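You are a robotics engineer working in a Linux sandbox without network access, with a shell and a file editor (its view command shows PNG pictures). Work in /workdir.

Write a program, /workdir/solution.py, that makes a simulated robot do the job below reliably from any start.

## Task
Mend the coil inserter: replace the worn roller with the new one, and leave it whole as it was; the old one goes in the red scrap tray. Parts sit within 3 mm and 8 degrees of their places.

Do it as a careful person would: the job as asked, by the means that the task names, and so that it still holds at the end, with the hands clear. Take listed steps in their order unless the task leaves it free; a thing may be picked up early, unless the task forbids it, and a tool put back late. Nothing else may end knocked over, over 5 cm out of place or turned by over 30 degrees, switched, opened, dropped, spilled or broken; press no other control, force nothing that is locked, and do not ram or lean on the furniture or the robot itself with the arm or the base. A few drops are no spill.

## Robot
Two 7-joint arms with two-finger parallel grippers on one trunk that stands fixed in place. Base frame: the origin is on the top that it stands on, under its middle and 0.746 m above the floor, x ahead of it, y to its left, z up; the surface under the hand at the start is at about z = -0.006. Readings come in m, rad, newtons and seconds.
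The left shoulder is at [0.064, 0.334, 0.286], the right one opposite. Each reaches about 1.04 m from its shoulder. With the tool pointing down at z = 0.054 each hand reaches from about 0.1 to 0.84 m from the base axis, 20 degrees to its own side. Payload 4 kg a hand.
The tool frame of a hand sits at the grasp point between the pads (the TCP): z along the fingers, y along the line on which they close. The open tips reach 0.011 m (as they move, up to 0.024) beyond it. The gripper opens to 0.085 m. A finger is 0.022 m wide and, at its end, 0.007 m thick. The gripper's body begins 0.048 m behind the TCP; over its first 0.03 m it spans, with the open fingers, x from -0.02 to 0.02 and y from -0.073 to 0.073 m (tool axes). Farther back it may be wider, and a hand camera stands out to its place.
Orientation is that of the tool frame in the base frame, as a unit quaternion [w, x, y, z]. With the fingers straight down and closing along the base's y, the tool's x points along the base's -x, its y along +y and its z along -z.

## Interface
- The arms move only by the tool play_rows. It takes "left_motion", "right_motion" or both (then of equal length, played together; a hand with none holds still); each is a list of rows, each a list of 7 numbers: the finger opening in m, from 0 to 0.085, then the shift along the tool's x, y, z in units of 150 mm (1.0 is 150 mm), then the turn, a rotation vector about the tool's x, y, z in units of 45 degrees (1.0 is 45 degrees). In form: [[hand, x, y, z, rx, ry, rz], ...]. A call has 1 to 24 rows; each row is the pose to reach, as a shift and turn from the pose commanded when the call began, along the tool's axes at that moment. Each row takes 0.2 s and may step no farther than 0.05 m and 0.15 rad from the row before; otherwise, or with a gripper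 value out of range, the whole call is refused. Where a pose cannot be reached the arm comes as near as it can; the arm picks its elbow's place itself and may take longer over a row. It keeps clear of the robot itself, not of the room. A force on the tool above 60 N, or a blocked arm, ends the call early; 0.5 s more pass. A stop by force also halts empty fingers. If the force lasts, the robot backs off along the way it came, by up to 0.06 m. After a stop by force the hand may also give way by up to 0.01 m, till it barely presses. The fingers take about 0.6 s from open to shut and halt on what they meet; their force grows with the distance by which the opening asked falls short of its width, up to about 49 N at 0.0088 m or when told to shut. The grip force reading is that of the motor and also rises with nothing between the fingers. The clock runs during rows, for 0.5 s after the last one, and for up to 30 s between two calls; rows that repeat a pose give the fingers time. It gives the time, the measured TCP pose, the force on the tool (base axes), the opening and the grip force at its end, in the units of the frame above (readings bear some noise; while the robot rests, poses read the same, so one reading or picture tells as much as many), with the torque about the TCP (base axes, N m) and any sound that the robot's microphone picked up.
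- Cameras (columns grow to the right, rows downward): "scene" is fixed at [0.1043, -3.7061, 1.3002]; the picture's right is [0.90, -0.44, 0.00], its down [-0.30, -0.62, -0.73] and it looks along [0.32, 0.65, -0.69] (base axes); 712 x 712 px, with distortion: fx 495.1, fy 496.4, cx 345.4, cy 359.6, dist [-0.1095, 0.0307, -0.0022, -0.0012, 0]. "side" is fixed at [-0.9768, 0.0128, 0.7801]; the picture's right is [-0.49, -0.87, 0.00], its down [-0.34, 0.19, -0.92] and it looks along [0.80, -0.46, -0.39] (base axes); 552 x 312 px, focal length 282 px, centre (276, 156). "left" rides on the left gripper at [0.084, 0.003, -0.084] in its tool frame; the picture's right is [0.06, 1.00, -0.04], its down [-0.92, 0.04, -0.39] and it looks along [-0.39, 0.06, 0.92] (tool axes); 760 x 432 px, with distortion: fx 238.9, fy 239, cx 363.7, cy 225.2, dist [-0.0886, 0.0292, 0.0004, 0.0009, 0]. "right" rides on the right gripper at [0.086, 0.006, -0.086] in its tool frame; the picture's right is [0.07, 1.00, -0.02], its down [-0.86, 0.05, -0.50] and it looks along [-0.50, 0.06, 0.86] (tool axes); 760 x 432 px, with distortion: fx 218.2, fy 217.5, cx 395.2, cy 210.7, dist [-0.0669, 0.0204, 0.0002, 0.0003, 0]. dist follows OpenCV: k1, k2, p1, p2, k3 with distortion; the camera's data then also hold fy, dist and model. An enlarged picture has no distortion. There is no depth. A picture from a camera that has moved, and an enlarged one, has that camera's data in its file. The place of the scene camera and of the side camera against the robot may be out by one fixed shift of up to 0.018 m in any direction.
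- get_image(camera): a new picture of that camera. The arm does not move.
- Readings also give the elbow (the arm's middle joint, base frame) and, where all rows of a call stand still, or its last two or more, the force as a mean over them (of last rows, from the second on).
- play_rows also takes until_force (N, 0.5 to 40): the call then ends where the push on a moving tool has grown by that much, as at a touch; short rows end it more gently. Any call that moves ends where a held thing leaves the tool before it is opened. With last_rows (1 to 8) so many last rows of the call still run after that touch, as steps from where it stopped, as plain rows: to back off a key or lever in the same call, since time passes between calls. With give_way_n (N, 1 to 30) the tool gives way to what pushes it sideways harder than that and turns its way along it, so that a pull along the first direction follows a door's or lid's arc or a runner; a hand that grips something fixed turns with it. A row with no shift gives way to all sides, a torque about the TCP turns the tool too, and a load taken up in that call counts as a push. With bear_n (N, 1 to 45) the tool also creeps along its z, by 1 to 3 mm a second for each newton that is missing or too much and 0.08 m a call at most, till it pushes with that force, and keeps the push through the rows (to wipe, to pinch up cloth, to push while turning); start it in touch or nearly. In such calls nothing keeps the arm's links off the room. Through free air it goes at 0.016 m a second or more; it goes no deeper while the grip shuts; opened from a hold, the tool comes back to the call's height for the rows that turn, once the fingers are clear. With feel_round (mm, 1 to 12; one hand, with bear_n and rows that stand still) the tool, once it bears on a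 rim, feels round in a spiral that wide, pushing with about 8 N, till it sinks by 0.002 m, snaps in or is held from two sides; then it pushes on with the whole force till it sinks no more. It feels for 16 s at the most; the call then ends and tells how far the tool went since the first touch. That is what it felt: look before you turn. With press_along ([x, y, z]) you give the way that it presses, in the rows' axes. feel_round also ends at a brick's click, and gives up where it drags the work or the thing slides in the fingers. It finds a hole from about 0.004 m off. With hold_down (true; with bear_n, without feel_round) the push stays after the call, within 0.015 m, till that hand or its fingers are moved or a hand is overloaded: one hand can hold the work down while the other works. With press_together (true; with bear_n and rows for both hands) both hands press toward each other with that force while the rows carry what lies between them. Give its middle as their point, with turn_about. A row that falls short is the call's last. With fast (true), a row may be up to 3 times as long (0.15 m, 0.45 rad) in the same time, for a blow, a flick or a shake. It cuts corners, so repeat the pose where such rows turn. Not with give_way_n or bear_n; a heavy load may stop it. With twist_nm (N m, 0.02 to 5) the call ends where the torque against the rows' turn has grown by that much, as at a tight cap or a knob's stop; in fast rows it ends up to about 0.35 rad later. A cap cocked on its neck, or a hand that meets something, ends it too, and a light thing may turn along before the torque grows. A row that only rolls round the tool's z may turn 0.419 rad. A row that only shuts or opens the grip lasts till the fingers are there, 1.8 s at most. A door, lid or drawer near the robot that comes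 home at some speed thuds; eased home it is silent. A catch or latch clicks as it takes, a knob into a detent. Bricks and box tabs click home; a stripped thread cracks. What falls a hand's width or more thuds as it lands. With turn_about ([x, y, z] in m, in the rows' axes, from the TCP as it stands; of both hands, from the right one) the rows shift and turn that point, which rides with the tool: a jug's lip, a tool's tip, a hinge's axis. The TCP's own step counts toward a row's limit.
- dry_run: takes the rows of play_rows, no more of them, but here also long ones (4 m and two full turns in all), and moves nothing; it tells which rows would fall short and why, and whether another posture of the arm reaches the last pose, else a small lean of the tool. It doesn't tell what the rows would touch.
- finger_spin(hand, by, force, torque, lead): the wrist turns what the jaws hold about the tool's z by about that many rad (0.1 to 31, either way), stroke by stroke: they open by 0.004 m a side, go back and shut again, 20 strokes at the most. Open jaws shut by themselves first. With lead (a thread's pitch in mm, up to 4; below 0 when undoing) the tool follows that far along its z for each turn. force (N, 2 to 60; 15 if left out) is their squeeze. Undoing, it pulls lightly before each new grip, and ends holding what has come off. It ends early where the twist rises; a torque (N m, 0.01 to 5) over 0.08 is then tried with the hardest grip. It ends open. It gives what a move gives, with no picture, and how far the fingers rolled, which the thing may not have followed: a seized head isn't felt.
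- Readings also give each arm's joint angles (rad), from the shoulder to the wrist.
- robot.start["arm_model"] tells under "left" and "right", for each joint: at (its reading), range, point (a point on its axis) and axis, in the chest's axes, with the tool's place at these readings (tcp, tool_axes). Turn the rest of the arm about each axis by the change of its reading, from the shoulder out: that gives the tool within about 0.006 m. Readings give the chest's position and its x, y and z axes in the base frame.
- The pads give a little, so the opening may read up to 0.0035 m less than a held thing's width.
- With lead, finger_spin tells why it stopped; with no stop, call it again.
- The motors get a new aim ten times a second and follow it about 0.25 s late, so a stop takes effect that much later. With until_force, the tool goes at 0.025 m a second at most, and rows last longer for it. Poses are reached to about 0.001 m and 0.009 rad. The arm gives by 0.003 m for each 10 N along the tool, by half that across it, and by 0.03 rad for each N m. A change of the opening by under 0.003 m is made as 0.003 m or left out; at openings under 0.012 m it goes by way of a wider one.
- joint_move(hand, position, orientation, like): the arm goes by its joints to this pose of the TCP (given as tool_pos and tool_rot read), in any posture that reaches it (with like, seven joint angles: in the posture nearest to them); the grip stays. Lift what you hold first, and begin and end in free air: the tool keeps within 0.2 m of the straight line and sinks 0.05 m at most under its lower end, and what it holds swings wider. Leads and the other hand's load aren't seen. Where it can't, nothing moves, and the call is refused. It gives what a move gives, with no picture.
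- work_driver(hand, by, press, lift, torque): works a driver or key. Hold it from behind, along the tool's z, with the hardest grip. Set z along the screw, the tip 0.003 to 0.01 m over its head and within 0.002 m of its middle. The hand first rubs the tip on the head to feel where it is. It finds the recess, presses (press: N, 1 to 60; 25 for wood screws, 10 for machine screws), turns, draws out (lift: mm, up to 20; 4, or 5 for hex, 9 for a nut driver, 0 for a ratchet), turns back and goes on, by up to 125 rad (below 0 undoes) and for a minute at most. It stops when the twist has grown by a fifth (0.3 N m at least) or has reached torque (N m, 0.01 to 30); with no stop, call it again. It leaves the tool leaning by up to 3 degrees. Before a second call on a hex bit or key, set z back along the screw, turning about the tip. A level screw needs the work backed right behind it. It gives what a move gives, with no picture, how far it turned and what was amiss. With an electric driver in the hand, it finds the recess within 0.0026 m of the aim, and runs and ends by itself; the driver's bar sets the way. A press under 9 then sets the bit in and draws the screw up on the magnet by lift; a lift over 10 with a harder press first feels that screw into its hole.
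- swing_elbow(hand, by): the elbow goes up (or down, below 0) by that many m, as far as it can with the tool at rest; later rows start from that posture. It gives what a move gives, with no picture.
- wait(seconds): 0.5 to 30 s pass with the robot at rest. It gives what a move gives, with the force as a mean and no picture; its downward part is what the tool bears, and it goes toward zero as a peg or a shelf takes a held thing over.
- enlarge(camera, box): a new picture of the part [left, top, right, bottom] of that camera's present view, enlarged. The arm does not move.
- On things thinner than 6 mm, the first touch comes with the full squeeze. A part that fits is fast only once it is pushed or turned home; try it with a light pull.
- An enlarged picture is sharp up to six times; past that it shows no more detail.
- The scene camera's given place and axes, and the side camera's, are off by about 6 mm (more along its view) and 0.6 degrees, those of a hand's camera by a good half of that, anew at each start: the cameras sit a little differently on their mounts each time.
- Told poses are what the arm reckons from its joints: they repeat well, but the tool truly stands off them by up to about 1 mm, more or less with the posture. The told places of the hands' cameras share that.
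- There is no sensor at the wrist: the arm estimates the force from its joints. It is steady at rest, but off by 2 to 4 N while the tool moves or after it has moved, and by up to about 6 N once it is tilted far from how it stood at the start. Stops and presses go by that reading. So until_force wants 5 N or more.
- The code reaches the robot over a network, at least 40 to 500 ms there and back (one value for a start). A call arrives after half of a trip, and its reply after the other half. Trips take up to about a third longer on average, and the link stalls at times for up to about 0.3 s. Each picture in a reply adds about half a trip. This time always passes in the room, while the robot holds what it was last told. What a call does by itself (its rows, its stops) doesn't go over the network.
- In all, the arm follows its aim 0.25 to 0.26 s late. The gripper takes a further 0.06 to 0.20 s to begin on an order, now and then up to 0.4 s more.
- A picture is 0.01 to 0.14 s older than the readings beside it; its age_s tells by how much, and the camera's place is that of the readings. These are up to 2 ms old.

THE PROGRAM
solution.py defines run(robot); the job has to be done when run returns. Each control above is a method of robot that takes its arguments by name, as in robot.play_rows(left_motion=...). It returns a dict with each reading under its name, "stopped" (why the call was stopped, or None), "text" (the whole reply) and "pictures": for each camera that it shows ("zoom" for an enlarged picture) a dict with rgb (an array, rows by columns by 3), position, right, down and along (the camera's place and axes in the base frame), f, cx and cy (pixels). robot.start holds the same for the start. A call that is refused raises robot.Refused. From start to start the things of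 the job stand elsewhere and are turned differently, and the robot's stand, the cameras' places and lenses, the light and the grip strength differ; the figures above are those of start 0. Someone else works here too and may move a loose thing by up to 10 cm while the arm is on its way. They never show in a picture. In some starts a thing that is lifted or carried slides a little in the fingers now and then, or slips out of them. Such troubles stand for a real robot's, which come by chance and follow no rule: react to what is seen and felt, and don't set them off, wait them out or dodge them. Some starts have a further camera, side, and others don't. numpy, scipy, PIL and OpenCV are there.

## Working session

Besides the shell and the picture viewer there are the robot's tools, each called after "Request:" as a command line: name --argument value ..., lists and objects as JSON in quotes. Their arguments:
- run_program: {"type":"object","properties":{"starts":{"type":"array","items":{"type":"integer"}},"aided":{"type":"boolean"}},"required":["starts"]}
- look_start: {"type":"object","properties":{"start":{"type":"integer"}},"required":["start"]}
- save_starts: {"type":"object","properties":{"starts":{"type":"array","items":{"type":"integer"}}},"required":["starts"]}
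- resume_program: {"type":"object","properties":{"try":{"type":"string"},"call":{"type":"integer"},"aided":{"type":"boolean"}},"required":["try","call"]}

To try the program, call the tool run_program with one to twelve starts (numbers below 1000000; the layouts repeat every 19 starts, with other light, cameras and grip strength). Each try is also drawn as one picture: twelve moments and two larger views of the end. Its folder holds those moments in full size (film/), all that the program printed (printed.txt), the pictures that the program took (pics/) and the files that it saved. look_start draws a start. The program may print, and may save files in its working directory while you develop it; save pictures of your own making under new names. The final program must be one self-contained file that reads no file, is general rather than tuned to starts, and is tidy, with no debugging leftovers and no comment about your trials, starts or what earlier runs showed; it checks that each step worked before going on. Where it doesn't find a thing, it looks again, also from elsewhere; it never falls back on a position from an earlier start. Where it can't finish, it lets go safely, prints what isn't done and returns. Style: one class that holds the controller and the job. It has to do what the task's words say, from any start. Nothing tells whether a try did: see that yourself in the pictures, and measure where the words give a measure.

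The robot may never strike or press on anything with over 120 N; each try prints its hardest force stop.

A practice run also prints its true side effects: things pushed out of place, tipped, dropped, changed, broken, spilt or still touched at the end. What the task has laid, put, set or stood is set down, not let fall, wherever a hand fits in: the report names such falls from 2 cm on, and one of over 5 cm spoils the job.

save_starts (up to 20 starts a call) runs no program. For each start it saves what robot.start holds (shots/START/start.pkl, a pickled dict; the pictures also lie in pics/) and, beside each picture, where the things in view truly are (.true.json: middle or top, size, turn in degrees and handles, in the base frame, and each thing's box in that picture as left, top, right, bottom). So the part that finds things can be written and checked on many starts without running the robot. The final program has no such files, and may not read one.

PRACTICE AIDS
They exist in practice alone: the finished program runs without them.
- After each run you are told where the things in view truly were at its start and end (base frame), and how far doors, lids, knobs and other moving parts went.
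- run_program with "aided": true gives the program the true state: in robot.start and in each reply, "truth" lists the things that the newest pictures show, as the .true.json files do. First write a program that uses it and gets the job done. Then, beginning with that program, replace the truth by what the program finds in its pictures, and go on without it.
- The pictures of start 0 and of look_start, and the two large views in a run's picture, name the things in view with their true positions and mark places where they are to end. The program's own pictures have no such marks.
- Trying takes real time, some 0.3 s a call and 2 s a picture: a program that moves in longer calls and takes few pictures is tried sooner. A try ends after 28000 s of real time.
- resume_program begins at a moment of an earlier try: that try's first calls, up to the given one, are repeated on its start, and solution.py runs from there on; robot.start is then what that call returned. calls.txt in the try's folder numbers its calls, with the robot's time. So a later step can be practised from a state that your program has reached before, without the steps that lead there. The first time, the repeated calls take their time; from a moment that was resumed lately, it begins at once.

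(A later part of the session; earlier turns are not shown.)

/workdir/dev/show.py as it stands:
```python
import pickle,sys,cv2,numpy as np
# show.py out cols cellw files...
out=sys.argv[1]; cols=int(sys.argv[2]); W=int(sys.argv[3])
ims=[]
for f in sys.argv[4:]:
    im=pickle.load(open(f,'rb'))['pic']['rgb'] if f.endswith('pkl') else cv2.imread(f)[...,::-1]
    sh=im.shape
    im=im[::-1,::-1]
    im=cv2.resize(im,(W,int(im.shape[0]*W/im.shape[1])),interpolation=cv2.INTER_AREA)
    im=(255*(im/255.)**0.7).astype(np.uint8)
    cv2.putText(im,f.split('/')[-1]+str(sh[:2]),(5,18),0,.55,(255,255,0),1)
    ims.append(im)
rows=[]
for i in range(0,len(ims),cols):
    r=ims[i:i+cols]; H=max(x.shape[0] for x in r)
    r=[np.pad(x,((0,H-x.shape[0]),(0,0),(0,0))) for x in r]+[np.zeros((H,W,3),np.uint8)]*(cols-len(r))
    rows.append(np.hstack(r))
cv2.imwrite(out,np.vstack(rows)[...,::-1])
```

```bash
cd /workdir; R=runs/003_start1; cut -c1-900 $R/printed.txt | grep -v "^right_\|^chest\|new roller\|worn roller\|^left_" | sed 's/ stop None {}//' | head -64;  python3 dev/show.py pics/v1.png 2 700 $R/{s,c,cz,dz,ez,fz}.pkl
```

```text
{'stopped': None, 'text': 'left hand would fall short: row 2, 3 (row 2: joint 4 at its end (1 is at the shoulder); short by 0.63 m and 0.0 rad; another posture of the arm reaches the last pose)', 'left hand would fall short': 'row 2, 3 (row 2: joint 4 at its end (1 is at the shoulder); short by 0.63 m and 0.0 rad; another posture of the arm reaches the last pose)'}
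move->[ 0.343 -0.039  0.245] left t 4.0 pos [0.3429, -0.0389, 0.245] F [1.1, -0.6, 1.1] T [0.16, 0.35, 0.17] w 0.0524 0.0
[0.209, 0.97, -1.6, 1.499, 0.976, 1.634, 3.058]
move->[ 0.343 -0.039  0.135] left t 5.5 pos [0.3429, -0.0387, 0.1345] F [-1.4, -3.9, 0.9] T [0.5, -0.15, 0.05] w 0.0524 0.0
move->[ 0.343 -0.039  0.135] left t 6.5 pos [0.3429, -0.0387, 0.1349] F [-1.4, -3.9, 0.9] T [0.49, -0.14, 0.07] w 0.0524 0.1
move->[ 0.343 -0.039  0.102] left t 9.0 pos [0.3431, -0.0393, 0.1027] F [-0.1, -2.5, -0.6] T [0.38, 0.01, 0.11] w 0.0524 0.1
move->[ 0.343 -0.039  0.102] left t 9.9 pos [0.343, -0.0391, 0.1015] F [-0.5, -2.8, -0.2] T [0.42, -0.08, 0.14] w 0.0524 0.1
grip left t 11.7 pos [0.3429, -0.0392, 0.1018] F [-0.8, -2.6, 0.1] T [0.39, -0.09, 0.15] w 0.036 48.0
time: 11.7
left joints allow a turn about the tool's z of: [0.175, -6.283]
move->[ 0.343 -0.039  0.105] left t 13.5 pos [0.3429, -0.0392, 0.1018] F [1.4, -4.2, -7.6] T [0.29, 0.21, 0.18] w 0.036 47.6
move->[ 0.343 -0.039  0.108] left t 14.6 pos [0.3425, -0.0388, 0.1116] F [-0.9, -3.5, -2.0] T [0.58, -0.03, 0.11] w 0.036 47.8 stop None {'heard': 'pop'}
move->[ 0.343 -0.039  0.111] left t 15.6 pos [0.3437, -0.0392, 0.1111] F [-1.8, -3.5, -1.2] T [0.54, -0.19, 0.12] w 0.036 47.8
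move->[ 0.343 -0.039  0.114] left t 16.7 pos [0.3426, -0.0383, 0.1139] F [-1.5, -2.8, -0.8] T [0.49, -0.28, 0.02] w 0.036 47.9
move->[ 0.343 -0.039  0.117] left t 17.6 pos [0.3432, -0.0395, 0.1173] F [-1.3, -3.3, -1.6] T [0.53, -0.29, -0.08] w 0.036 47.4
move->[ 0.343 -0.039  0.12 ] left t 18.6 pos [0.343, -0.039, 0.1198] F [-1.3, -3.4, -2.1] T [0.45, -0.22, -0.2] w 0.036 47.7
move->[ 0.343 -0.039  0.123] left t 19.6 pos [0.3431, -0.0389, 0.1229] F [-1.2, -3.5, -2.6] T [0.32, -0.16, -0.34] w 0.036 48.1
move->[ 0.343 -0.039  0.126] left t 20.5 pos [0.3431, -0.0389, 0.1258] F [-0.9, -4.0, -2.1] T [0.38, -0.14, -0.38] w 0.036 48.2
move->[ 0.343 -0.039  0.152] left t 21.5 pos [0.3434, -0.0387, 0.152] F [-1.6, -3.2, -0.8] T [0.44, 0.01, -0.19] w 0.036 47.1
     bearing clip [0.343, -0.039, 0.131] -95.0 0
     bearing clip [0.329, -0.208, 0.081] -95.0 0
move->[ 0.2334 -0.0299  0.152 ] left t 24.5 pos [0.233, -0.0296, 0.1517] F [-0.6, -2.3, -1.5] T [0.55, -0.1, -0.08] w 0.036 47.8
move->[ 0.2334 -0.0299  0.042 ] left t 25.8 pos [0.2327, -0.0301, 0.0417] F [-2.5, -2.8, 2.3] T [0.45, -0.24, -0.01] w 0.036 47.7
move->[ 0.2334 -0.0299  0.022 ] left t 30.0 pos [0.2332, -0.0308, 0.0296] F [-0.7, -2.8, 0.2] T [0.5, 0.12, 0.17] w 0.036 47.5 stop stopped in row 17 (left hand): the force on the tool changed by as much as was asked; the commanded pose now lies on the row's line, as far along as the tool got {}
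     bearing clip [0.233, -0.031, 0.009] -95.0 1
     bearing clip [0.329, -0.208, 0.081] -95.0 0
grip left t 31.7 pos [0.2341, -0.0301, 0.0296] F [-1.5, -3.9, -0.1] T [0.66, -0.1, 0.1] w 0.0528 0.0
     bearing clip [0.234, -0.03, 0.009] -95.0 0
     bearing clip [0.329, -0.208, 0.081] -95.0 0
move->[ 0.2332 -0.0308  0.0796] left t 33.7 pos [0.2329, -0.0312, 0.0799] F [-1.4, -4.3, -2.8] T [0.73, -0.15, -0.09] w 0.0528 0.0
     bearing clip [0.234, -0.03, 0.009] -95.0 0
     bearing clip [0.329, -0.208, 0.081] -95.0 0
move->[ 0.2332 -0.0308  0.0296] left t 36.1 pos [0.233, -0.0309, 0.0292] F [-3.1, -2.1, 0.5] T [0.37, -0.33, 0.26] w 0.0528 0.1
grip left t 37.9 pos [0.2332, -0.0308, 0.0295] F [-3.0, -2.0, 0.8] T [0.35, -0.34, 0.28] w 0.036 48.0
move->[ 0.2334 -0.0299  0.152 ] left t 39.6 pos [0.2333, -0.0297, 0.1526] F [-1.0, -2.0, -2.3] T [0.31, -0.07, -0.1] w 0.036 47.8
move->[ 0.343 -0.039  0.152] left t 42.2 pos [0.3429, -0.0392, 0.1516] F [-1.7, -2.1, -1.8] T [0.33, -0.17, -0.04] w 0.036 47.9
move->[ 0.343 -0.039  0.118] left t 43.9 pos [0.3434, -0.0395, 0.1179] F [1.3, -2.4, -0.5] T [0.36, 0.32, 0.01] w 0.036 48.1
move->[ 0.343 -0.039  0.118] left t 45.0 pos [0.3438, -0.0389, 0.1175] F [0.1, -2.9, -1.4] T [0.41, 0.04, -0.01] w 0.036 47.3
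     bearing clip [0.344, -0.038, 0.097] -95.0 0
     bearing clip [0.329, -0.208, 0.081] -95.0 0
move->[ 0.343 -0.039  0.116] left t 46.4 pos [0.3424, -0.0389, 0.1169] F [-1.0, -3.0, -1.1] T [0.4, -0.05, 0.07] w 0.036 47.6
move->[ 0.343 -0.039  0.114] left t 47.3 pos [0.3426, -0.039, 0.1129] F [-1.6, -1.8, 0.4] T [0.17, -0.24, 0.2] w 0.036 48.1
move->[ 0.343 -0.039  0.112] left t 48.3 pos [0.3438, -0.0387, 0.1128] F [-1.6, -3.0, -0.9] T [0.36, -0.29, 0.17] w 0.036 48.3
move->[ 0.343 -0.039  0.11 ] left t 49.2 pos [0.3427, -0.0391, 0.1094] F [-0.8, -1.6, -0.8] T [0.25, -0.12, 0.29] w 0.036 48.0
move->[ 0.343 -0.039  0.108] left t 50.2 pos [0.3429, -0.0385, 0.1088] F [-1.4, -3.4, -0.2] T [0.5, -0.16, 0.31] w 0.036 47.8
move->[ 0.343 -0.039  0.106] left t 51.1 pos [0.3431, -0.0392, 0.1062] F [-1.8, -3.3, -1.6] T [0.37, -0.18, 0.19] w 0.036 48.4
move->[ 0.343 -0.039  0.104] left t 52.1 pos [0.343, -0.0397, 0.1034] F [-3.3, -4.7, -0.4] T [0.36, -0.33, 0.22] w 0.036 47.4
move->[ 0.343 -0.039  0.102] left t 53.1 pos [0.343, -0.0395, 0.1027] F [-3.0, -6.0, 2.5] T [0.39, -0.42, 0.22] w 0.036 48.1
move->[ 0.343 -0.039  0.1  ] left t 54.0 pos [0.343, -0.0394, 0.1026] F [-2.9, -5.9, 5.2] T [0.39, -0.31, 0.23] w 0.036 47.4
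move->[ 0.343 -0.039  0.098] left t 55.0 pos [0.343, -0.0397, 0.1025] F [-2.7, -4.7, 15.0] T [0.59, -0.18, 0.19] w 0.036 47.5
move->[ 0.343 -0.039  0.096] left t 56.0 pos [0.3426, -0.0401, 0.1017] F [-2.1, -3.1, 23.8] T [0.42, 0.04, 0.29] w 0.036 47.2 stop None {'heard': 'snap'}
move->[ 0.343 -0.039  0.094] left t 56.9 pos [0.3427, -0.0401, 0.1016] F [-4.7, -1.1, 39.0] T [0.38, -0.08, 0.38] w 0.036 47.6
move->[ 0.343 -0.039  0.092] left t 57.9 pos [0.3425, -0.04, 0.1009] F [-8.0, -0.5, 55.2] T [0.62, -0.11, 0.46] w 0.036 48.1
move->[ 0.343 -0.039  0.09 ] left t 59.0 pos [0.3424, -0.0396, 0.1024] F [-2.0, -2.8, 1.4] T [0.39, -0.25, 0.04] w 0.036 48.2 stop stopped in row 1 (left hand): the force on the tool passed its limit at 81 N (the readings are from after the stop); the commanded pose is now the measured one {'heard': 'pop'}
     bearing clip [0.343, -0.039, 0.082] -95.0 0
     bearing clip [0.329, -0.208, 0.081] -95.0 0
move->[ 0.343 -0.039  0.102] left t 60.3 pos [0.3427, -0.0398, 0.102] F [-1.4, -2.3, 5.3] T [0.41, -0.03, 0.06] w 0.036 47.7
move->[ 0.343 -0.039  0.103] left t 61.3 pos [0.3427, -0.0394, 0.1021] F [-2.5, -5.7, 2.2] T [0.38, -0.17, 0.08] w 0.036 48.1
move->[ 0.343 -0.039  0.102] left t 62.2 pos [0.3429, -0.0397, 0.102] F [-3.0, -4.6, 2.6] T [0.37, -0.07, 0.07] w 0.036 47.9
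grip left t 63.6 pos [0.3432, -0.0383, 0.1009] F [-1.1, -2.6, -0.1] T [0.42, -0.16, 0.16] w 0.0528 0.0
move->[ 0.343 -0.039  0.152] left t 64.8 pos [0.3434, -0.0386, 0.1526] F [-1.9, -3.1, -2.9] T [0.36, -0.28, -0.25] w 0.0528 0.1
     bearing clip [0.343, -0.039, 0.082] -95.0 0
     bearing clip [0.329, -0.208, 0.081] -95.0 0
```

View /workdir/pics/v1.png

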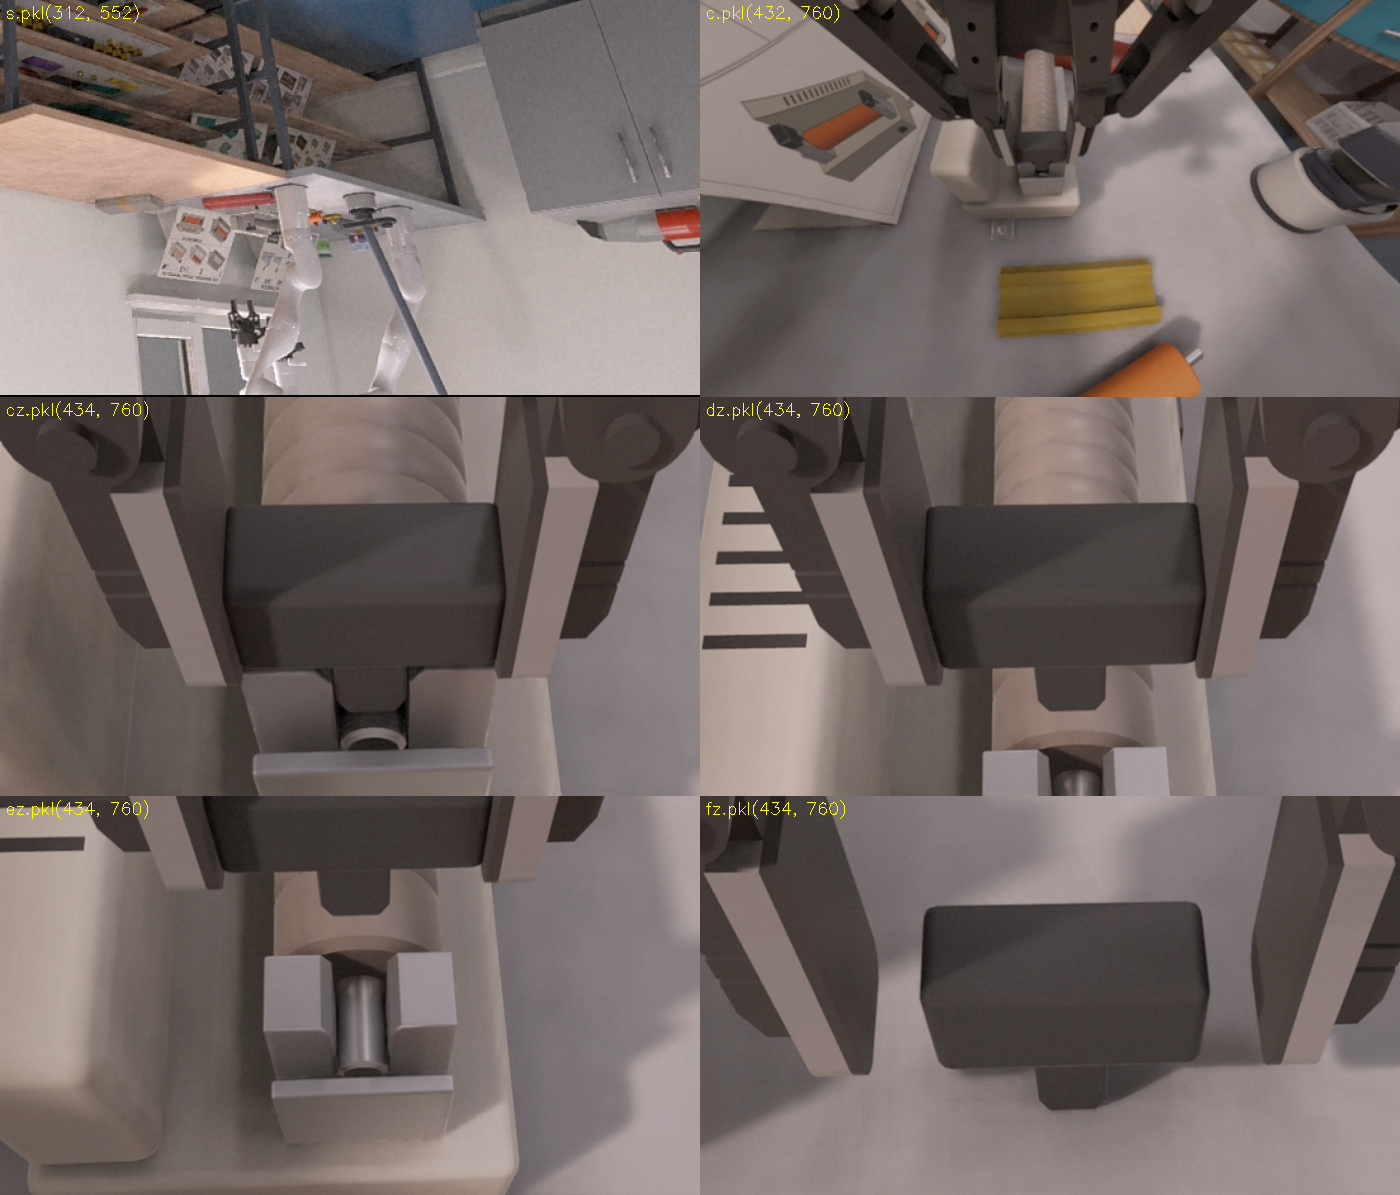

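Request:
save_starts --starts '[19,20,21,22,23,24,25,26,27,28,29,30,31,32,33,34,35,36,37,38]'

```text
shots/19: start.pkl, pics/000_scene.true.json, pics/000_right.true.json, pics/000_left.true.json, pics/000_side.true.json
shots/20: start.pkl, pics/000_scene.true.json, pics/000_right.true.json, pics/000_left.true.json, pics/000_side.true.json
shots/21: start.pkl, pics/000_scene.true.json, pics/000_right.true.json, pics/000_left.true.json, pics/000_side.true.json
shots/22: start.pkl, pics/000_scene.true.json, pics/000_right.true.json, pics/000_left.true.json, pics/000_side.true.json
shots/23: start.pkl, pics/000_scene.true.json, pics/000_right.true.json, pics/000_left.true.json, pics/000_side.true.json
shots/24: start.pkl, pics/000_scene.true.json, pics/000_right.true.json, pics/000_left.true.json, pics/000_side.true.json
shots/25: start.pkl, pics/000_scene.true.json, pics/000_right.true.json, pics/000_left.true.json, pics/000_side.true.json
shots/26: start.pkl, pics/000_scene.true.json, pics/000_right.true.json, pics/000_left.true.json, pics/000_side.true.json
shots/27: start.pkl, pics/000_scene.true.json, pics/000_right.true.json, pics/000_left.true.json, pics/000_side.true.json
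shots/28: start.pkl, pics/000_scene.true.json, pics/000_right.true.json, pics/000_left.true.json, pics/000_side.true.json
shots/29: start.pkl, pics/000_scene.true.json, pics/000_right.true.json, pics/000_left.true.json, pics/000_side.true.json
shots/30: start.pkl, pics/000_scene.true.json, pics/000_right.true.json, pics/000_left.true.json, pics/000_side.true.json
shots/31: start.pkl, pics/000_scene.true.json, pics/000_right.true.json, pics/000_left.true.json, pics/000_side.true.json
shots/32: start.pkl, pics/000_scene.true.json, pics/000_right.true.json, pics/000_left.true.json, pics/000_side.true.json
shots/33: start.pkl, pics/000_scene.true.json, pics/000_right.true.json, pics/000_left.true.json, pics/000_side.true.json
shots/34: start.pkl, pics/000_scene.true.json, pics/000_right.true.json, pics/000_left.true.json, pics/000_side.true.json
shots/35: start.pkl, pics/000_scene.true.json, pics/000_right.true.json, pics/000_left.true.json, pics/000_side.true.json
shots/36: start.pkl, pics/000_scene.true.json, pics/000_right.true.json, pics/000_left.true.json, pics/000_side.true.json
shots/37: start.pkl, pics/000_scene.true.json, pics/000_right.true.json, pics/000_left.true.json, pics/000_side.true.json
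shots/38: start.pkl, pics/000_scene.true.json, pics/000_right.true.json, pics/000_left.true.json, pics/000_side.true.json
```

```bash
cd /workdir; cat > dev/list2.py <<'E'
import pickle,json,glob,sys,os
import numpy as np
for s in sorted([int(a) for a in os.listdir('shots')],key=lambda s:(s%19,s)):
    d=pickle.load(open(f'shots/{s}/start.pkl','rb'))
    T={}
    for f in glob.glob(f'shots/{s}/pics/*.true.json'):
        for t in json.load(open(f))['things']: T[t['name']]=t
    o=f'{s:3d}'
    for n in('worn roller','new roller','red scrap tray'):
        t=T.get(n)
        o+=' | %.2f %5.2f %4d'%(*t['centre'][:2],t['yaw']) if t else ' | none'
    o+=' L%.3f z%.3f'%(T['worn roller']['size'][0],T['red scrap tray']['foot_top_z'][0])
    for h in('left','right'):
        p=d['pictures'][h]; q=(p['position']-d[h+'_tool_pos'])*1000
        o+=' | f%d %d,%d,%d t%d'%(p['f'],*q,np.degrees(np.arcsin(p['along'][0])))
        if p['rgb'].shape[:2]!=(432,760): o+=str(p['rgb'].shape)
    print(o)
E
python3 dev/list2.py
```

```text
  0 | 0.29 -0.14  -57 | 0.18 -0.23  147 | 0.36 -0.34  -49 L0.178 z-0.006 | f238 -83,1,83 t22 | f218 -85,6,85 t29
 19 | 0.29 -0.14  -57 | 0.18 -0.23  147 | 0.36 -0.34  -49 L0.178 z-0.006 | f205 -76,-5,83 t22 | f195 -77,-4,80 t28
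 38 | 0.29 -0.14  -57 | 0.18 -0.23  147 | 0.36 -0.34  -49 L0.178 z-0.006 | f306 -80,-5,79 t23 | f346 -74,-5,78 t27
  1 | 0.34 -0.12  -95 | 0.32  0.15   16 | 0.27 -0.34 -117 L0.190 z-0.005 | f187 -82,-4,82 t23 | f261 -82,5,85 t28
 20 | 0.34 -0.12  -95 | 0.32  0.15   16 | 0.27 -0.34 -117 L0.190 z-0.005 | f316 -77,1,81 t27 | f267 -74,4,79 t25
  2 | 0.38 -0.14  -45 | 0.10 -0.12   73 | 0.46 -0.34  -64 L0.178 z-0.008 | f338 -75,-1,81 t27 | f236 -83,0,83 t26
 21 | 0.38 -0.14  -45 | 0.10 -0.12   73 | 0.46 -0.34  -64 L0.178 z-0.008 | f216 -77,-4,79 t20 | f304 -79,0,79 t24
  3 | 0.32 -0.10  -89 | 0.17 -0.00 -174 | 0.28 -0.34  -88 L0.181 z-0.002 | f184 -75,3,83 t28 | f193 -77,5,79 t22
 22 | 0.32 -0.10  -89 | 0.17 -0.00 -174 | 0.28 -0.34  -88 L0.181 z-0.002 | f204 -79,-1,82 t25 | f193 -78,-1,86 t21
  4 | 0.34 -0.05  -80 | 0.24  0.01  -99 | 0.34 -0.30  -77 L0.186 z-0.003 | f208 -74,-2,79 t22 | f189 -78,-2,82 t21
 23 | 0.34 -0.05  -80 | 0.24  0.01  -99 | 0.34 -0.30  -77 L0.186 z-0.003 | f206 -76,-5,83 t26 | f214 -81,-1,82 t21
  5 | 0.34 -0.12  -97 | 0.43  0.10  128 | 0.27 -0.30  -91 L0.176 z0.000 | f234 -84,0,85 t21 | f200 -83,-4,82 t22
 24 | 0.34 -0.12  -97 | 0.43  0.10  128 | 0.27 -0.30  -91 L0.176 z0.000 | f368 -80,1,83 t22 | f198 -76,-2,79 t26
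  6 | 0.34 -0.06  -87 | 0.40  0.20  -23 | 0.29 -0.22  -93 L0.181 z-0.001 | f240 -80,2,84 t26 | f225 -77,3,78 t25
 25 | 0.34 -0.06  -87 | 0.40  0.20  -23 | 0.29 -0.22  -93 L0.181 z-0.001 | f211 -76,-4,84 t27 | f235 -82,0,82 t27
  7 | 0.35 -0.06  -88 | 0.25  0.01  -79 | 0.30 -0.28  -75 L0.180 z-0.004 | f317 -78,-7,80 t27 | f206 -75,0,81 t26
 26 | 0.35 -0.06  -88 | 0.25  0.01  -79 | 0.30 -0.28  -75 L0.180 z-0.004 | f250 -75,-4,83 t29 | f207 -78,-1,79 t25
  8 | 0.37 -0.07  -88 | 0.17  0.07  -34 | 0.38 -0.31 -116 L0.198 z-0.002 | f192 -77,3,81 t27 | f228 -80,5,85 t26
 27 | 0.37 -0.07  -88 | 0.17  0.07  -34 | 0.38 -0.31 -116 L0.198 z-0.002 | f224 -78,-2,82 t28 | f224 -81,-1,85 t20
  9 | 0.36 -0.05  -76 | 0.29  0.12   14 | 0.33 -0.25   96 L0.191 z-0.004 | f260 -80,2,84 t28 | f256 -79,1,82 t24
 28 | 0.36 -0.05  -76 | 0.29  0.12   14 | 0.33 -0.25   96 L0.191 z-0.004 | f201 -76,-1,79 t28 | f237 -77,-4,81 t25
 10 | 0.30 -0.08  -50 | 0.15  0.04   40 | 0.37 -0.26  -70 L0.181 z-0.006 | f230 -77,2,79 t20 | f208 -79,4,83 t24
 29 | 0.30 -0.08  -50 | 0.15  0.04   40 | 0.37 -0.26  -70 L0.181 z-0.006 | f210 -76,2,78 t30 | f190 -80,3,85 t27
 11 | 0.31 -0.03  -77 | 0.21  0.23   17 | 0.36 -0.23  -95 L0.179 z-0.005 | f260 -78,1,85 t21 | f250 -78,4,80 t21
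 30 | 0.31 -0.03  -77 | 0.21  0.23   17 | 0.36 -0.23  -95 L0.179 z-0.005 | f227 -84,0,85 t22 | f218 -84,0,81 t20
 12 | 0.34 -0.14  -89 | 0.34  0.14  163 | 0.33 -0.38  -96 L0.181 z0.000 | f228 -81,-6,85 t22 | f214 -78,0,85 t30
 31 | 0.34 -0.14  -89 | 0.34  0.14  163 | 0.33 -0.38  -96 L0.181 z0.000 | f242 -81,3,85 t28 | f241 -78,-5,83 t27
 13 | 0.33 -0.05  -76 | 0.25  0.07 -163 | 0.33 -0.30  -91 L0.191 z-0.003 | f239 -74,0,78 t23 | f250 -82,5,82 t23
 32 | 0.33 -0.05  -76 | 0.25  0.07 -163 | 0.33 -0.30  -91 L0.191 z-0.003 | f192 -76,-1,83 t27 | f236 -77,2,86 t21
 14 | 0.30 -0.06  -85 | 0.18  0.02  -67 | 0.26 -0.24  -99 L0.193 z-0.001 | f190 -74,-5,78 t26 | f273 -82,-1,81 t21
 33 | 0.30 -0.06  -85 | 0.18  0.02  -67 | 0.26 -0.24  -99 L0.193 z-0.001 | f211 -80,4,79 t29 | f177 -78,5,82 t25
 15 | 0.32 -0.25  -87 | 0.23 -0.29  -71 | 0.27 -0.45  -88 L0.192 z-0.004 | f308 -79,3,81 t28 | f239 -84,0,82 t30
 34 | 0.32 -0.25  -87 | 0.23 -0.29  -71 | 0.27 -0.45  -88 L0.192 z-0.004 | f261 -81,0,79 t21 | f246 -84,6,85 t21
 16 | 0.36 -0.10  -95 | 0.24 -0.04 -128 | 0.34 -0.28 -127 L0.177 z-0.004 | f231 -74,-6,79 t28 | f297 -77,0,79 t21
 35 | 0.36 -0.10  -95 | 0.24 -0.04 -128 | 0.34 -0.28 -127 L0.177 z-0.004 | f232 -81,0,84 t22 | f243 -86,0,85 t22
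 17 | 0.34 -0.09  -81 | 0.29  0.16 -153 | 0.31 -0.34  -85 L0.178 z-0.002 | f193 -81,-5,85 t20 | f275 -75,-2,81 t26
 36 | 0.34 -0.09  -81 | 0.29  0.16 -153 | 0.31 -0.34  -85 L0.178 z-0.002 | f214 -79,2,81 t25 | f197 -83,-5,79 t25
 18 | 0.29 -0.06  -51 | 0.15  0.07   39 | 0.41 -0.18  -52 L0.177 z-0.004 | f190 -80,1,85 t27 | f211 -84,-1,83 t29
 37 | 0.29 -0.06  -51 | 0.15  0.07   39 | 0.41 -0.18  -52 L0.177 z-0.004 | f192 -76,-4,83 t22 | f198 -85,0,85 t29
```

```bash
cd /workdir; cat > dev/lib2.py <<'E'
import numpy as np, cv2, pickle
from scipy.spatial.transform import Rotation as Rot
np.set_printoptions(precision=4,suppress=True,linewidth=200)
UP=np.array([0,0,1.])
def qmat(q): return Rot.from_quat([q[1],q[2],q[3],q[0]]).as_matrix()
def matq(R):
    q=Rot.from_matrix(R).as_quat(); return [float(x) for x in (q[3],q[0],q[1],q[2])]
def rot(v): return Rot.from_rotvec(v).as_matrix()
def down(yaw,pitch=0.0,roll=0.0):
    return rot([0,0,yaw])@rot([roll,0,0])@rot([0,pitch,0])@np.diag([-1.,1,-1])
def project(pic,P):
    P=np.atleast_2d(P)-pic['position']
    z=P@pic['along']; x=P@pic['right']/z; y=P@pic['down']/z
    k1,k2,p1,p2,k3=pic.get('dist',np.zeros(5)); r=x*x+y*y
    f=1+k1*r+k2*r*r+k3*r**3
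    return np.stack([pic['f']*(x*f+2*p1*x*y+p2*(r+2*x*x))+pic['cx'],pic.get('fy',pic['f'])*(y*f+p1*(r+2*y*y)+2*p2*x*y)+pic['cy']],-1)
def things(tr,name): return [t for t in tr if t['name']==name]
class Bot:
    def __init__(s,robot):
        s.r=robot; s.last=robot.start; s.n=0
        s.grip={h:0.085 for h in('left','right')}
        s.truth=robot.start.get('truth')
        s.cmd={h:s.pose(h) for h in s.grip}
        s.S={'left':np.array([.06,.33,.286]),'right':np.array([.06,-.33,.286])}
    def pose(s,h): return np.array(s.last[h+'_tool_pos']),qmat(s.last[h+'_tool_rot'])
    def ik(s,h,p,R):
        L1,L2,L3=.421,.3144,.3095
        d=p-L3*R[:,2]-s.S[h]; az=np.arctan2(d[1],d[0]); D=np.linalg.norm(d)
        j4=np.arccos(np.clip((D*D-L1*L1-L2*L2)/(2*L1*L2),-1,1))
        j2=np.arccos(d[2]/D)-np.arctan2(L2*np.sin(j4),L1+L2*np.cos(j4))
        j5,j6,j7=Rot.from_matrix((rot([0,0,az])@rot([0,j2+j4,0])).T@R@rot([0,0,np.pi])).as_euler('ZYZ')
        m=1 if h=='left' else -1
        return np.array([-az*m,j2,0,j4,j5*m,j6,j7*m])
    def margin(s,h,p,R):
        q=s.ik(h,p,R)
        return min(q[3]-0.35,2.53-q[3],2.04-abs(q[5]),3.05-abs(q[6]))
    def polar(s,h,p,R):
        d=p-s.S[h]; az=np.arctan2(d[1],d[0])
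        ax=np.cross(-UP,R[:,2]); n=np.linalg.norm(ax); lean=ax*(np.arctan2(n,-R[2,2])/max(n,1e-9))
        y=(rot(-lean)@R)[:,1]; yaw=np.arctan2(-y[0],y[1])
        rel=(yaw-az)%(2*np.pi)
        return np.array([np.hypot(d[0],d[1]),az,p[2],rel,lean[0],lean[1]])
    def unpolar(s,h,c):
        return np.array([s.S[h][0]+c[0]*np.cos(c[1]),s.S[h][1]+c[0]*np.sin(c[1]),c[2]]),rot([c[4],c[5],0])@down(c[1]+c[3])
    def play(s,h,poses,**kw):
        for i in range(0,len(poses),24):
            p0,R0=s.cmd[h]; part=poses[i:i+24]
            rows=[[float(x) for x in(s.grip[h],*(R0.T@(p-p0)/0.15),*(Rot.from_matrix(R0.T@R).as_rotvec()/(np.pi/4)))] for p,R in part]
            s.last=s.r.play_rows(**{h+'_motion':rows},**kw)
            s.cmd[h]=part[-1]
            if s.last['stopped']:
                p,R=s.pose(h)
                if "row's line" in s.last['stopped']:
                    d=part[-1][0]-p0; s.cmd[h]=(p0+d*((p-p0)@d)/(d@d),part[-1][1])
                else: s.cmd[h]=(p,R)
                break
        s.say(h)
        return s.last
    def travel(s,h,p,R,g=None):
        if g is not None: s.grip[h]=g
        a,b=s.polar(h,*s.cmd[h]),s.polar(h,np.array(p,float),R); d=b-a
        n=int(max(np.linalg.norm([d[0],d[1]*max(a[0],b[0]),d[2]])/0.035,(abs(d[1]+d[3])+np.hypot(d[4],d[5]))/0.14))+1
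        return s.play(h,[s.unpolar(h,a+d*i/n) for i in range(1,n+1)])
    def move(s,h,p,R=None,g=None,step=0.03,hold=0,**kw):
        if g is not None: s.grip[h]=g
        p0,R0=s.cmd[h]; R=R0 if R is None else R; d=np.array(p)-p0; w=Rot.from_matrix(R@R0.T).as_rotvec()
        n=int(max(np.linalg.norm(d)/step,np.linalg.norm(w)/0.14))+1
        return s.play(h,[(p0+d*min(i,n)/n,rot(w*min(i,n)/n)@R0) for i in range(1,n+1+hold)],**kw)
    def jmove(s,h,p,R):
        p=np.array(p,float)
        s.last=s.r.joint_move(hand=h,position=[float(x) for x in p],orientation=matq(R),like=[float(x) for x in s.ik(h,p,R)])
        s.cmd[h]=(p,R); s.say(h,'jm')
    def say(s,h,t=''):
        l=s.last; p,R=s.pose(h)
        ex={k:v for k,v in l.items() if not k.startswith(('left_','right_','chest','left joints','right joints')) and k not in('text','time','truth','pictures') and v}
        print(t,h[0],l['time'],p,'err',np.round((p-s.cmd[h][0])*1e3,1),np.round(np.degrees(Rot.from_matrix(R@s.cmd[h][1].T).as_rotvec()),1),'F',l[h+'_wrist_force'],'w',l[h+'_gripper_width'],'j3',l[h+'_joint angles'][2],ex or '')
    def hand(s,h,g):
        s.grip[h]=g; return s.play(h,[s.cmd[h]])
    def snap(s,c,name,box=None):
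        r=s.r.get_image(camera=c) if box is None else s.r.enlarge(camera=c,box=[int(b) for b in box])
        pic=r['pictures'][c if box is None else 'zoom']
        pickle.dump({'pic':pic,'hand':c,'truth':r.get('truth'),'last':{k:v for k,v in s.last.items() if k not in('pictures',)},'keys':list(r)},open(name+'.pkl','wb'))
        s.truth=r.get('truth')
        return pic
    def zoom(s,h,name,pic,P,half):
        x,y=project(pic,P)[0]; k=pic['f']*half/((P-pic['position'])@pic['along'])
        return s.snap(h,name,[max(0,x-k*1.75),max(0,y-k),min(760,x+k*1.75),min(432,y+k)])
    def tr(s):
        print('     ',[(t['name'][:4],t['centre'],t['yaw'],t['tilt']) for t in s.truth if 'clip' in t['name'] or t['name'].endswith('roller')])
E
cat > dev/e3.py <<'E'
def run(robot):
    b=Bot(robot); T0=b.truth
    w=things(T0,'worn roller')[0]; sc=w['size'][0]/0.19
    cl=[np.array(t['centre']) for t in things(T0,'bearing clip')]
    c=np.array(w['centre']); u=cl[1]-cl[0]; u/=np.linalg.norm(u); v=np.array([-u[1],u[0],0]); a=np.arctan2(u[1],u[0])
    b.jmove('left',[0.36,0.42,0.40],down(np.pi/2))
    h='right'
    b.jmove(h,c+[0,0,0.25],down(a))
    def views(tag):
        for i,(off,yaw,pitch) in enumerate([((0,0,.12),a,0),((0,0,.12),a+np.pi/4,0),((0,0,.12),a-np.pi/2,0),((0,0,.12),a+np.pi,0),((0,0,.12),a+.8*np.pi,0)]):
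            b.travel(h,c+off,down(yaw,pitch)); p=b.snap(h,f'{tag}{i}')
            b.zoom(h,f'{tag}{i}m',p,c,0.11)
            b.zoom(h,f'{tag}{i}a',p,cl[0]-[0,0,.012],0.036); b.zoom(h,f'{tag}{i}b',p,cl[1]-[0,0,.012],0.036)
    views('full')
    R=down(a); G=[];PK=[]
    for i in(0,1):
        g=cl[i]+[0,0,0.014*sc+0.008]
        b.travel(h,g+.06*UP,R,g=.054); b.move(h,g,until_force=8,hold=1); b.hand(h,0); G.append(b.pose(h))
        b.move(h,g+.02*UP,step=.003); b.move(h,g+.05*UP)
        park=g-v*.11+(-u*.04 if i else 0)
        b.travel(h,park+.05*UP,R); b.move(h,park-.06*UP); b.move(h,park-.08*UP,step=.001,until_force=5)
        PK.append(b.cmd[h][0]); b.hand(h,.054); b.move(h,park+.05*UP); b.snap(h,f'park{i}'); b.tr()
    g=c+0.014*UP
    b.travel(h,g+.08*UP,R,g=.054); b.move(h,g+.04*UP); b.move(h,g,until_force=8,hold=1); b.hand(h,0); GR=b.pose(h)
    b.snap(h,'wornseated')
    for i in range(3): b.move(h,g+.003*(i+1)*UP)
    b.move(h,g+.03*UP,step=.004); b.snap(h,'wornup'); b.move(h,g+.08*UP); b.snap(h,'wornup2'); b.tr()
    t=things(T0,'scrap tray')[0]; ty=np.radians(t['yaw']+90); tu=np.array([np.cos(ty),np.sin(ty),0])
    tp=np.array(t['top'])+tu*0.02+(0.018*sc+0.014)*UP
    Rt=down(ty,0.1)
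    print(b.margin(h,tp,Rt))
    b.travel(h,tp+.12*UP,Rt); b.snap(h,'tray'); b.move(h,tp+.03*UP); b.move(h,tp-.005*UP,step=.002,until_force=6); b.hand(h,.054); b.snap(h,'tray2'); b.move(h,tp+.13*UP); b.snap(h,'tray3'); b.tr()
    views('empty')
    n=things(T0,'new roller')[0]; g=np.array(n['centre'])+.014*UP; Rn=down(np.radians(n['yaw']+180))
    b.travel(h,g+.13*UP,Rn,g=.06); p=b.snap(h,'new'); b.zoom(h,'newz',p,np.array(n['centre']),.1)
    b.move(h,g+.04*UP); b.move(h,g,until_force=8,hold=1); b.hand(h,0); b.move(h,g+.13*UP); p=b.snap(h,'newup'); b.tr()
    b.zoom(h,'newupz',p,g+.116*UP+Rn[:,0]*.075,.035)
    g=GR[0]
    b.travel(h,g+.08*UP,R); b.move(h,g+.028*UP,hold=1); p=b.snap(h,'newover'); b.tr()
    b.zoom(h,'newoverz',p,cl[0],.035)
    for i in range(10): b.move(h,g+(.021-.003*i)*UP)
    b.move(h,g); b.snap(h,'newin'); b.tr(); b.hand(h,.054); b.move(h,g+.08*UP)
    for i in(0,1):
        b.travel(h,PK[i]+.12*UP,R); b.move(h,PK[i]+.03*UP); b.move(h,PK[i],until_force=8,hold=1); b.hand(h,0); b.move(h,PK[i]+.12*UP)
        g=G[i][0]; b.travel(h,g+.05*UP,R); b.move(h,g+.018*UP,hold=1); b.snap(h,f'clipover{i}'); b.tr()
        b.move(h,g-.005*UP,step=.002,until_force=8)
        b.play(h,[b.cmd[h]]*8,bear_n=30)
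        print(b.last['text'][-600:])
        b.play(h,[b.cmd[h]]*2)
        b.cmd[h]=b.pose(h)
        b.hand(h,.054); b.move(h,g+.05*UP); b.snap(h,f'clipin{i}'); b.tr()
    views('done')
E
cat dev/lib2.py dev/e3.py > solution.py
```

```text
(no output)
```

Request:
run_program --starts '[1]' --aided true

```text
start 1: the program ran to its end; ended at 228 s after 175 calls; force stops 0; side effects: none; picture: runs/005_start1/film.png
truly, at the start (base frame, m): new roller middle [0.319, 0.153, 0.013], turned 16.0 degrees; bearing clip middle [0.343, -0.039, 0.081], turned -95.0 degrees; bearing clip middle [0.329, -0.208, 0.081], turned -95.0 degrees; worn roller middle [0.336, -0.124, 0.061], turned -95.0 degrees; scrap tray top [0.267, -0.337, -0.001], turned -117.0 degrees; red scrap tray middle [0.267, -0.337, 0.008], turned -117.0 degrees; roller leaflet middle [0.583, -0.225, 0.118], turned -94.0 degrees; green binding disc middle [0.395, 0.248, 0.015], turned -5.0 degrees; red binding disc middle [0.355, 0.251, 0.015], turned -5.0 degrees
truly, at the end (base frame, m): new roller middle [0.335, -0.124, 0.061], turned 85.0 degrees; bearing clip middle [0.343, -0.039, 0.081], turned -95.0 degrees; bearing clip middle [0.329, -0.209, 0.082], turned -93.0 degrees; worn roller middle [0.29, -0.327, 0.017], turned -27.0 degrees; scrap tray top [0.267, -0.338, -0.001], turned -117.0 degrees; roller leaflet middle [0.583, -0.225, 0.118], turned -94.0 degrees; red scrap tray middle [0.267, -0.338, 0.008], turned -117.0 degrees; punched pocket notebook middle [0.361, 0.581, 0.047], turned -5.0 degrees; red binding disc middle [0.355, 0.251, 0.015], turned -5.0 degrees; green binding disc middle [0.395, 0.248, 0.015], turned -5.0 degrees; blue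 binding disc middle [0.316, 0.255, 0.015], turned -5.0 degrees; yellow binding disc middle [0.276, 0.258, 0.015], turned -5.0 degrees; disc binding leaflet middle [0.641, 0.394, 0.118], turned -95.0 degrees
rr [ -0.4   0.  -11.5] [-0.  -0.3 -0. ] F [0.0, -0.1, 1.5] w 0.0356 j3 -1.314 
      [('new ', [0.335, -0.124, 0.061], 85.0, 11), ('bear', [0.343, -0.039, 0.081], -95.0, 0), ('bear', [0.328, -0.208, 0.099], -95.0, 0), ('worn', [0.29, -0.327, 0.017], -27.0, 59)]
 r 200.2 [ 0.329  -0.2072  0.1019] err [-0.3  1.   0. ] [-0.  -0.3 -0. ] F [-1.1, 1.0, 2.8] w 0.0356 j3 -1.285 {'stopped': "stopped in row 7 (right hand): the force on the tool changed by as much as was asked; the commanded pose now lies on the row's line, as far along as the tool got", 'stopped in row 7 (right hand)': "the force on the tool changed by as much as was asked; the commanded pose now lies on the row's line, as far along as the tool got"}
 r 202.5 [ 0.3288 -0.2071  0.1014] err [-0.5  1.1 -0.5] [-0.4 -1.3 -0. ] F [-6.3, 0.7, 30.7] w 0.0356 j3 -1.276 
7, 0.0, 1.58, 1.869]
left_elbow: [0.057, 0.335, 0.707]
right_tool_pos: [0.3288, -0.2071, 0.1014]
right_tool_rot: [0.01, 0.736, 0.677, 0.006]
right_wrist_force: [-6.3, 0.7, 30.7]
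right_mean force: [-5.52, 0.8, 27.28]
right_ft_torque: [-0.08, -0.79, 0.08]
right_gripper_width: 0.0356
right_finger_force: 47.8
right_joint angles: [-0.426, 0.726, -1.276, 2.272, 0.986, 0.892, -0.019]
right_elbow: [0.3061, -0.453, 0.6048]
right joints allow a turn about the tool's z of: [5.411, -3.491]
chest position: [-0.0001, -0.0, 0.2859]
chest axes: [[1.0, 0.0, 0.0003], [0.0, 1.0, -0.0002], [-0.0003, 0.0002, 1.0]]
 r 203.7 [ 0.3288 -0.2072  0.1014] err [-0.5  1.  -0.5] [-0.2 -1.3 -0. ] F [-5.9, 1.6, 29.4] w 0.0356 j3 -1.276 
 r 205.9 [ 0.3288 -0.2075  0.1014] err [ 0.  -0.3  0. ] [-0.2  0.  -0. ] F [-1.3, 0.5, 2.4] w 0.054 j3 -1.276 
 r 207.1 [ 0.3309 -0.2093  0.1438] err [ 1.6 -1.1 -9.3] [0.3 1.  0. ] F [-2.1, 0.4, -0.7] w 0.054 j3 -1.412 
      [('new ', [0.335, -0.124, 0.061], 85.0, 11), ('bear', [0.343, -0.039, 0.081], -95.0, 0), ('bear', [0.329, -0.209, 0.082], -93.0, 0), ('worn', [0.29, -0.327, 0.017], -27.0, 59)]
 r 208.9 [ 0.3377 -0.1249  0.1718] err [ 1.7 -0.9 -9.2] [ 0.2  1.  -0. ] F [0.2, -2.2, 2.6] w 0.054 j3 -1.361 
 r 212.4 [ 0.338  -0.1253  0.1715] err [ 2.  -1.3 -9.5] [0.4 1.2 0. ] F [-0.9, 0.6, 1.5] w 0.054 j3 -1.546 
 r 218.2 [ 0.3374 -0.1249  0.1719] err [ 1.4 -0.9 -9.1] [ 0.3  1.2 -0.4] F [-0.7, -0.3, 0.9] w 0.0544 j3 -0.93 
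 r 223.0 [ 0.3381 -0.1254  0.1713] err [ 2.1 -1.4 -9.7] [ 0.2  1.  -0.3] F [-2.4, 1.4, 1.3] w 0.054 j3 -0.525 
 r 226.3 [ 0.3383 -0.1255  0.1718] err [ 2.3 -1.5 -9.2] [ 0.5  1.1 -0.2] F [-0.8, 0.5, 2.3] w 0.0544 j3 -0.36
```

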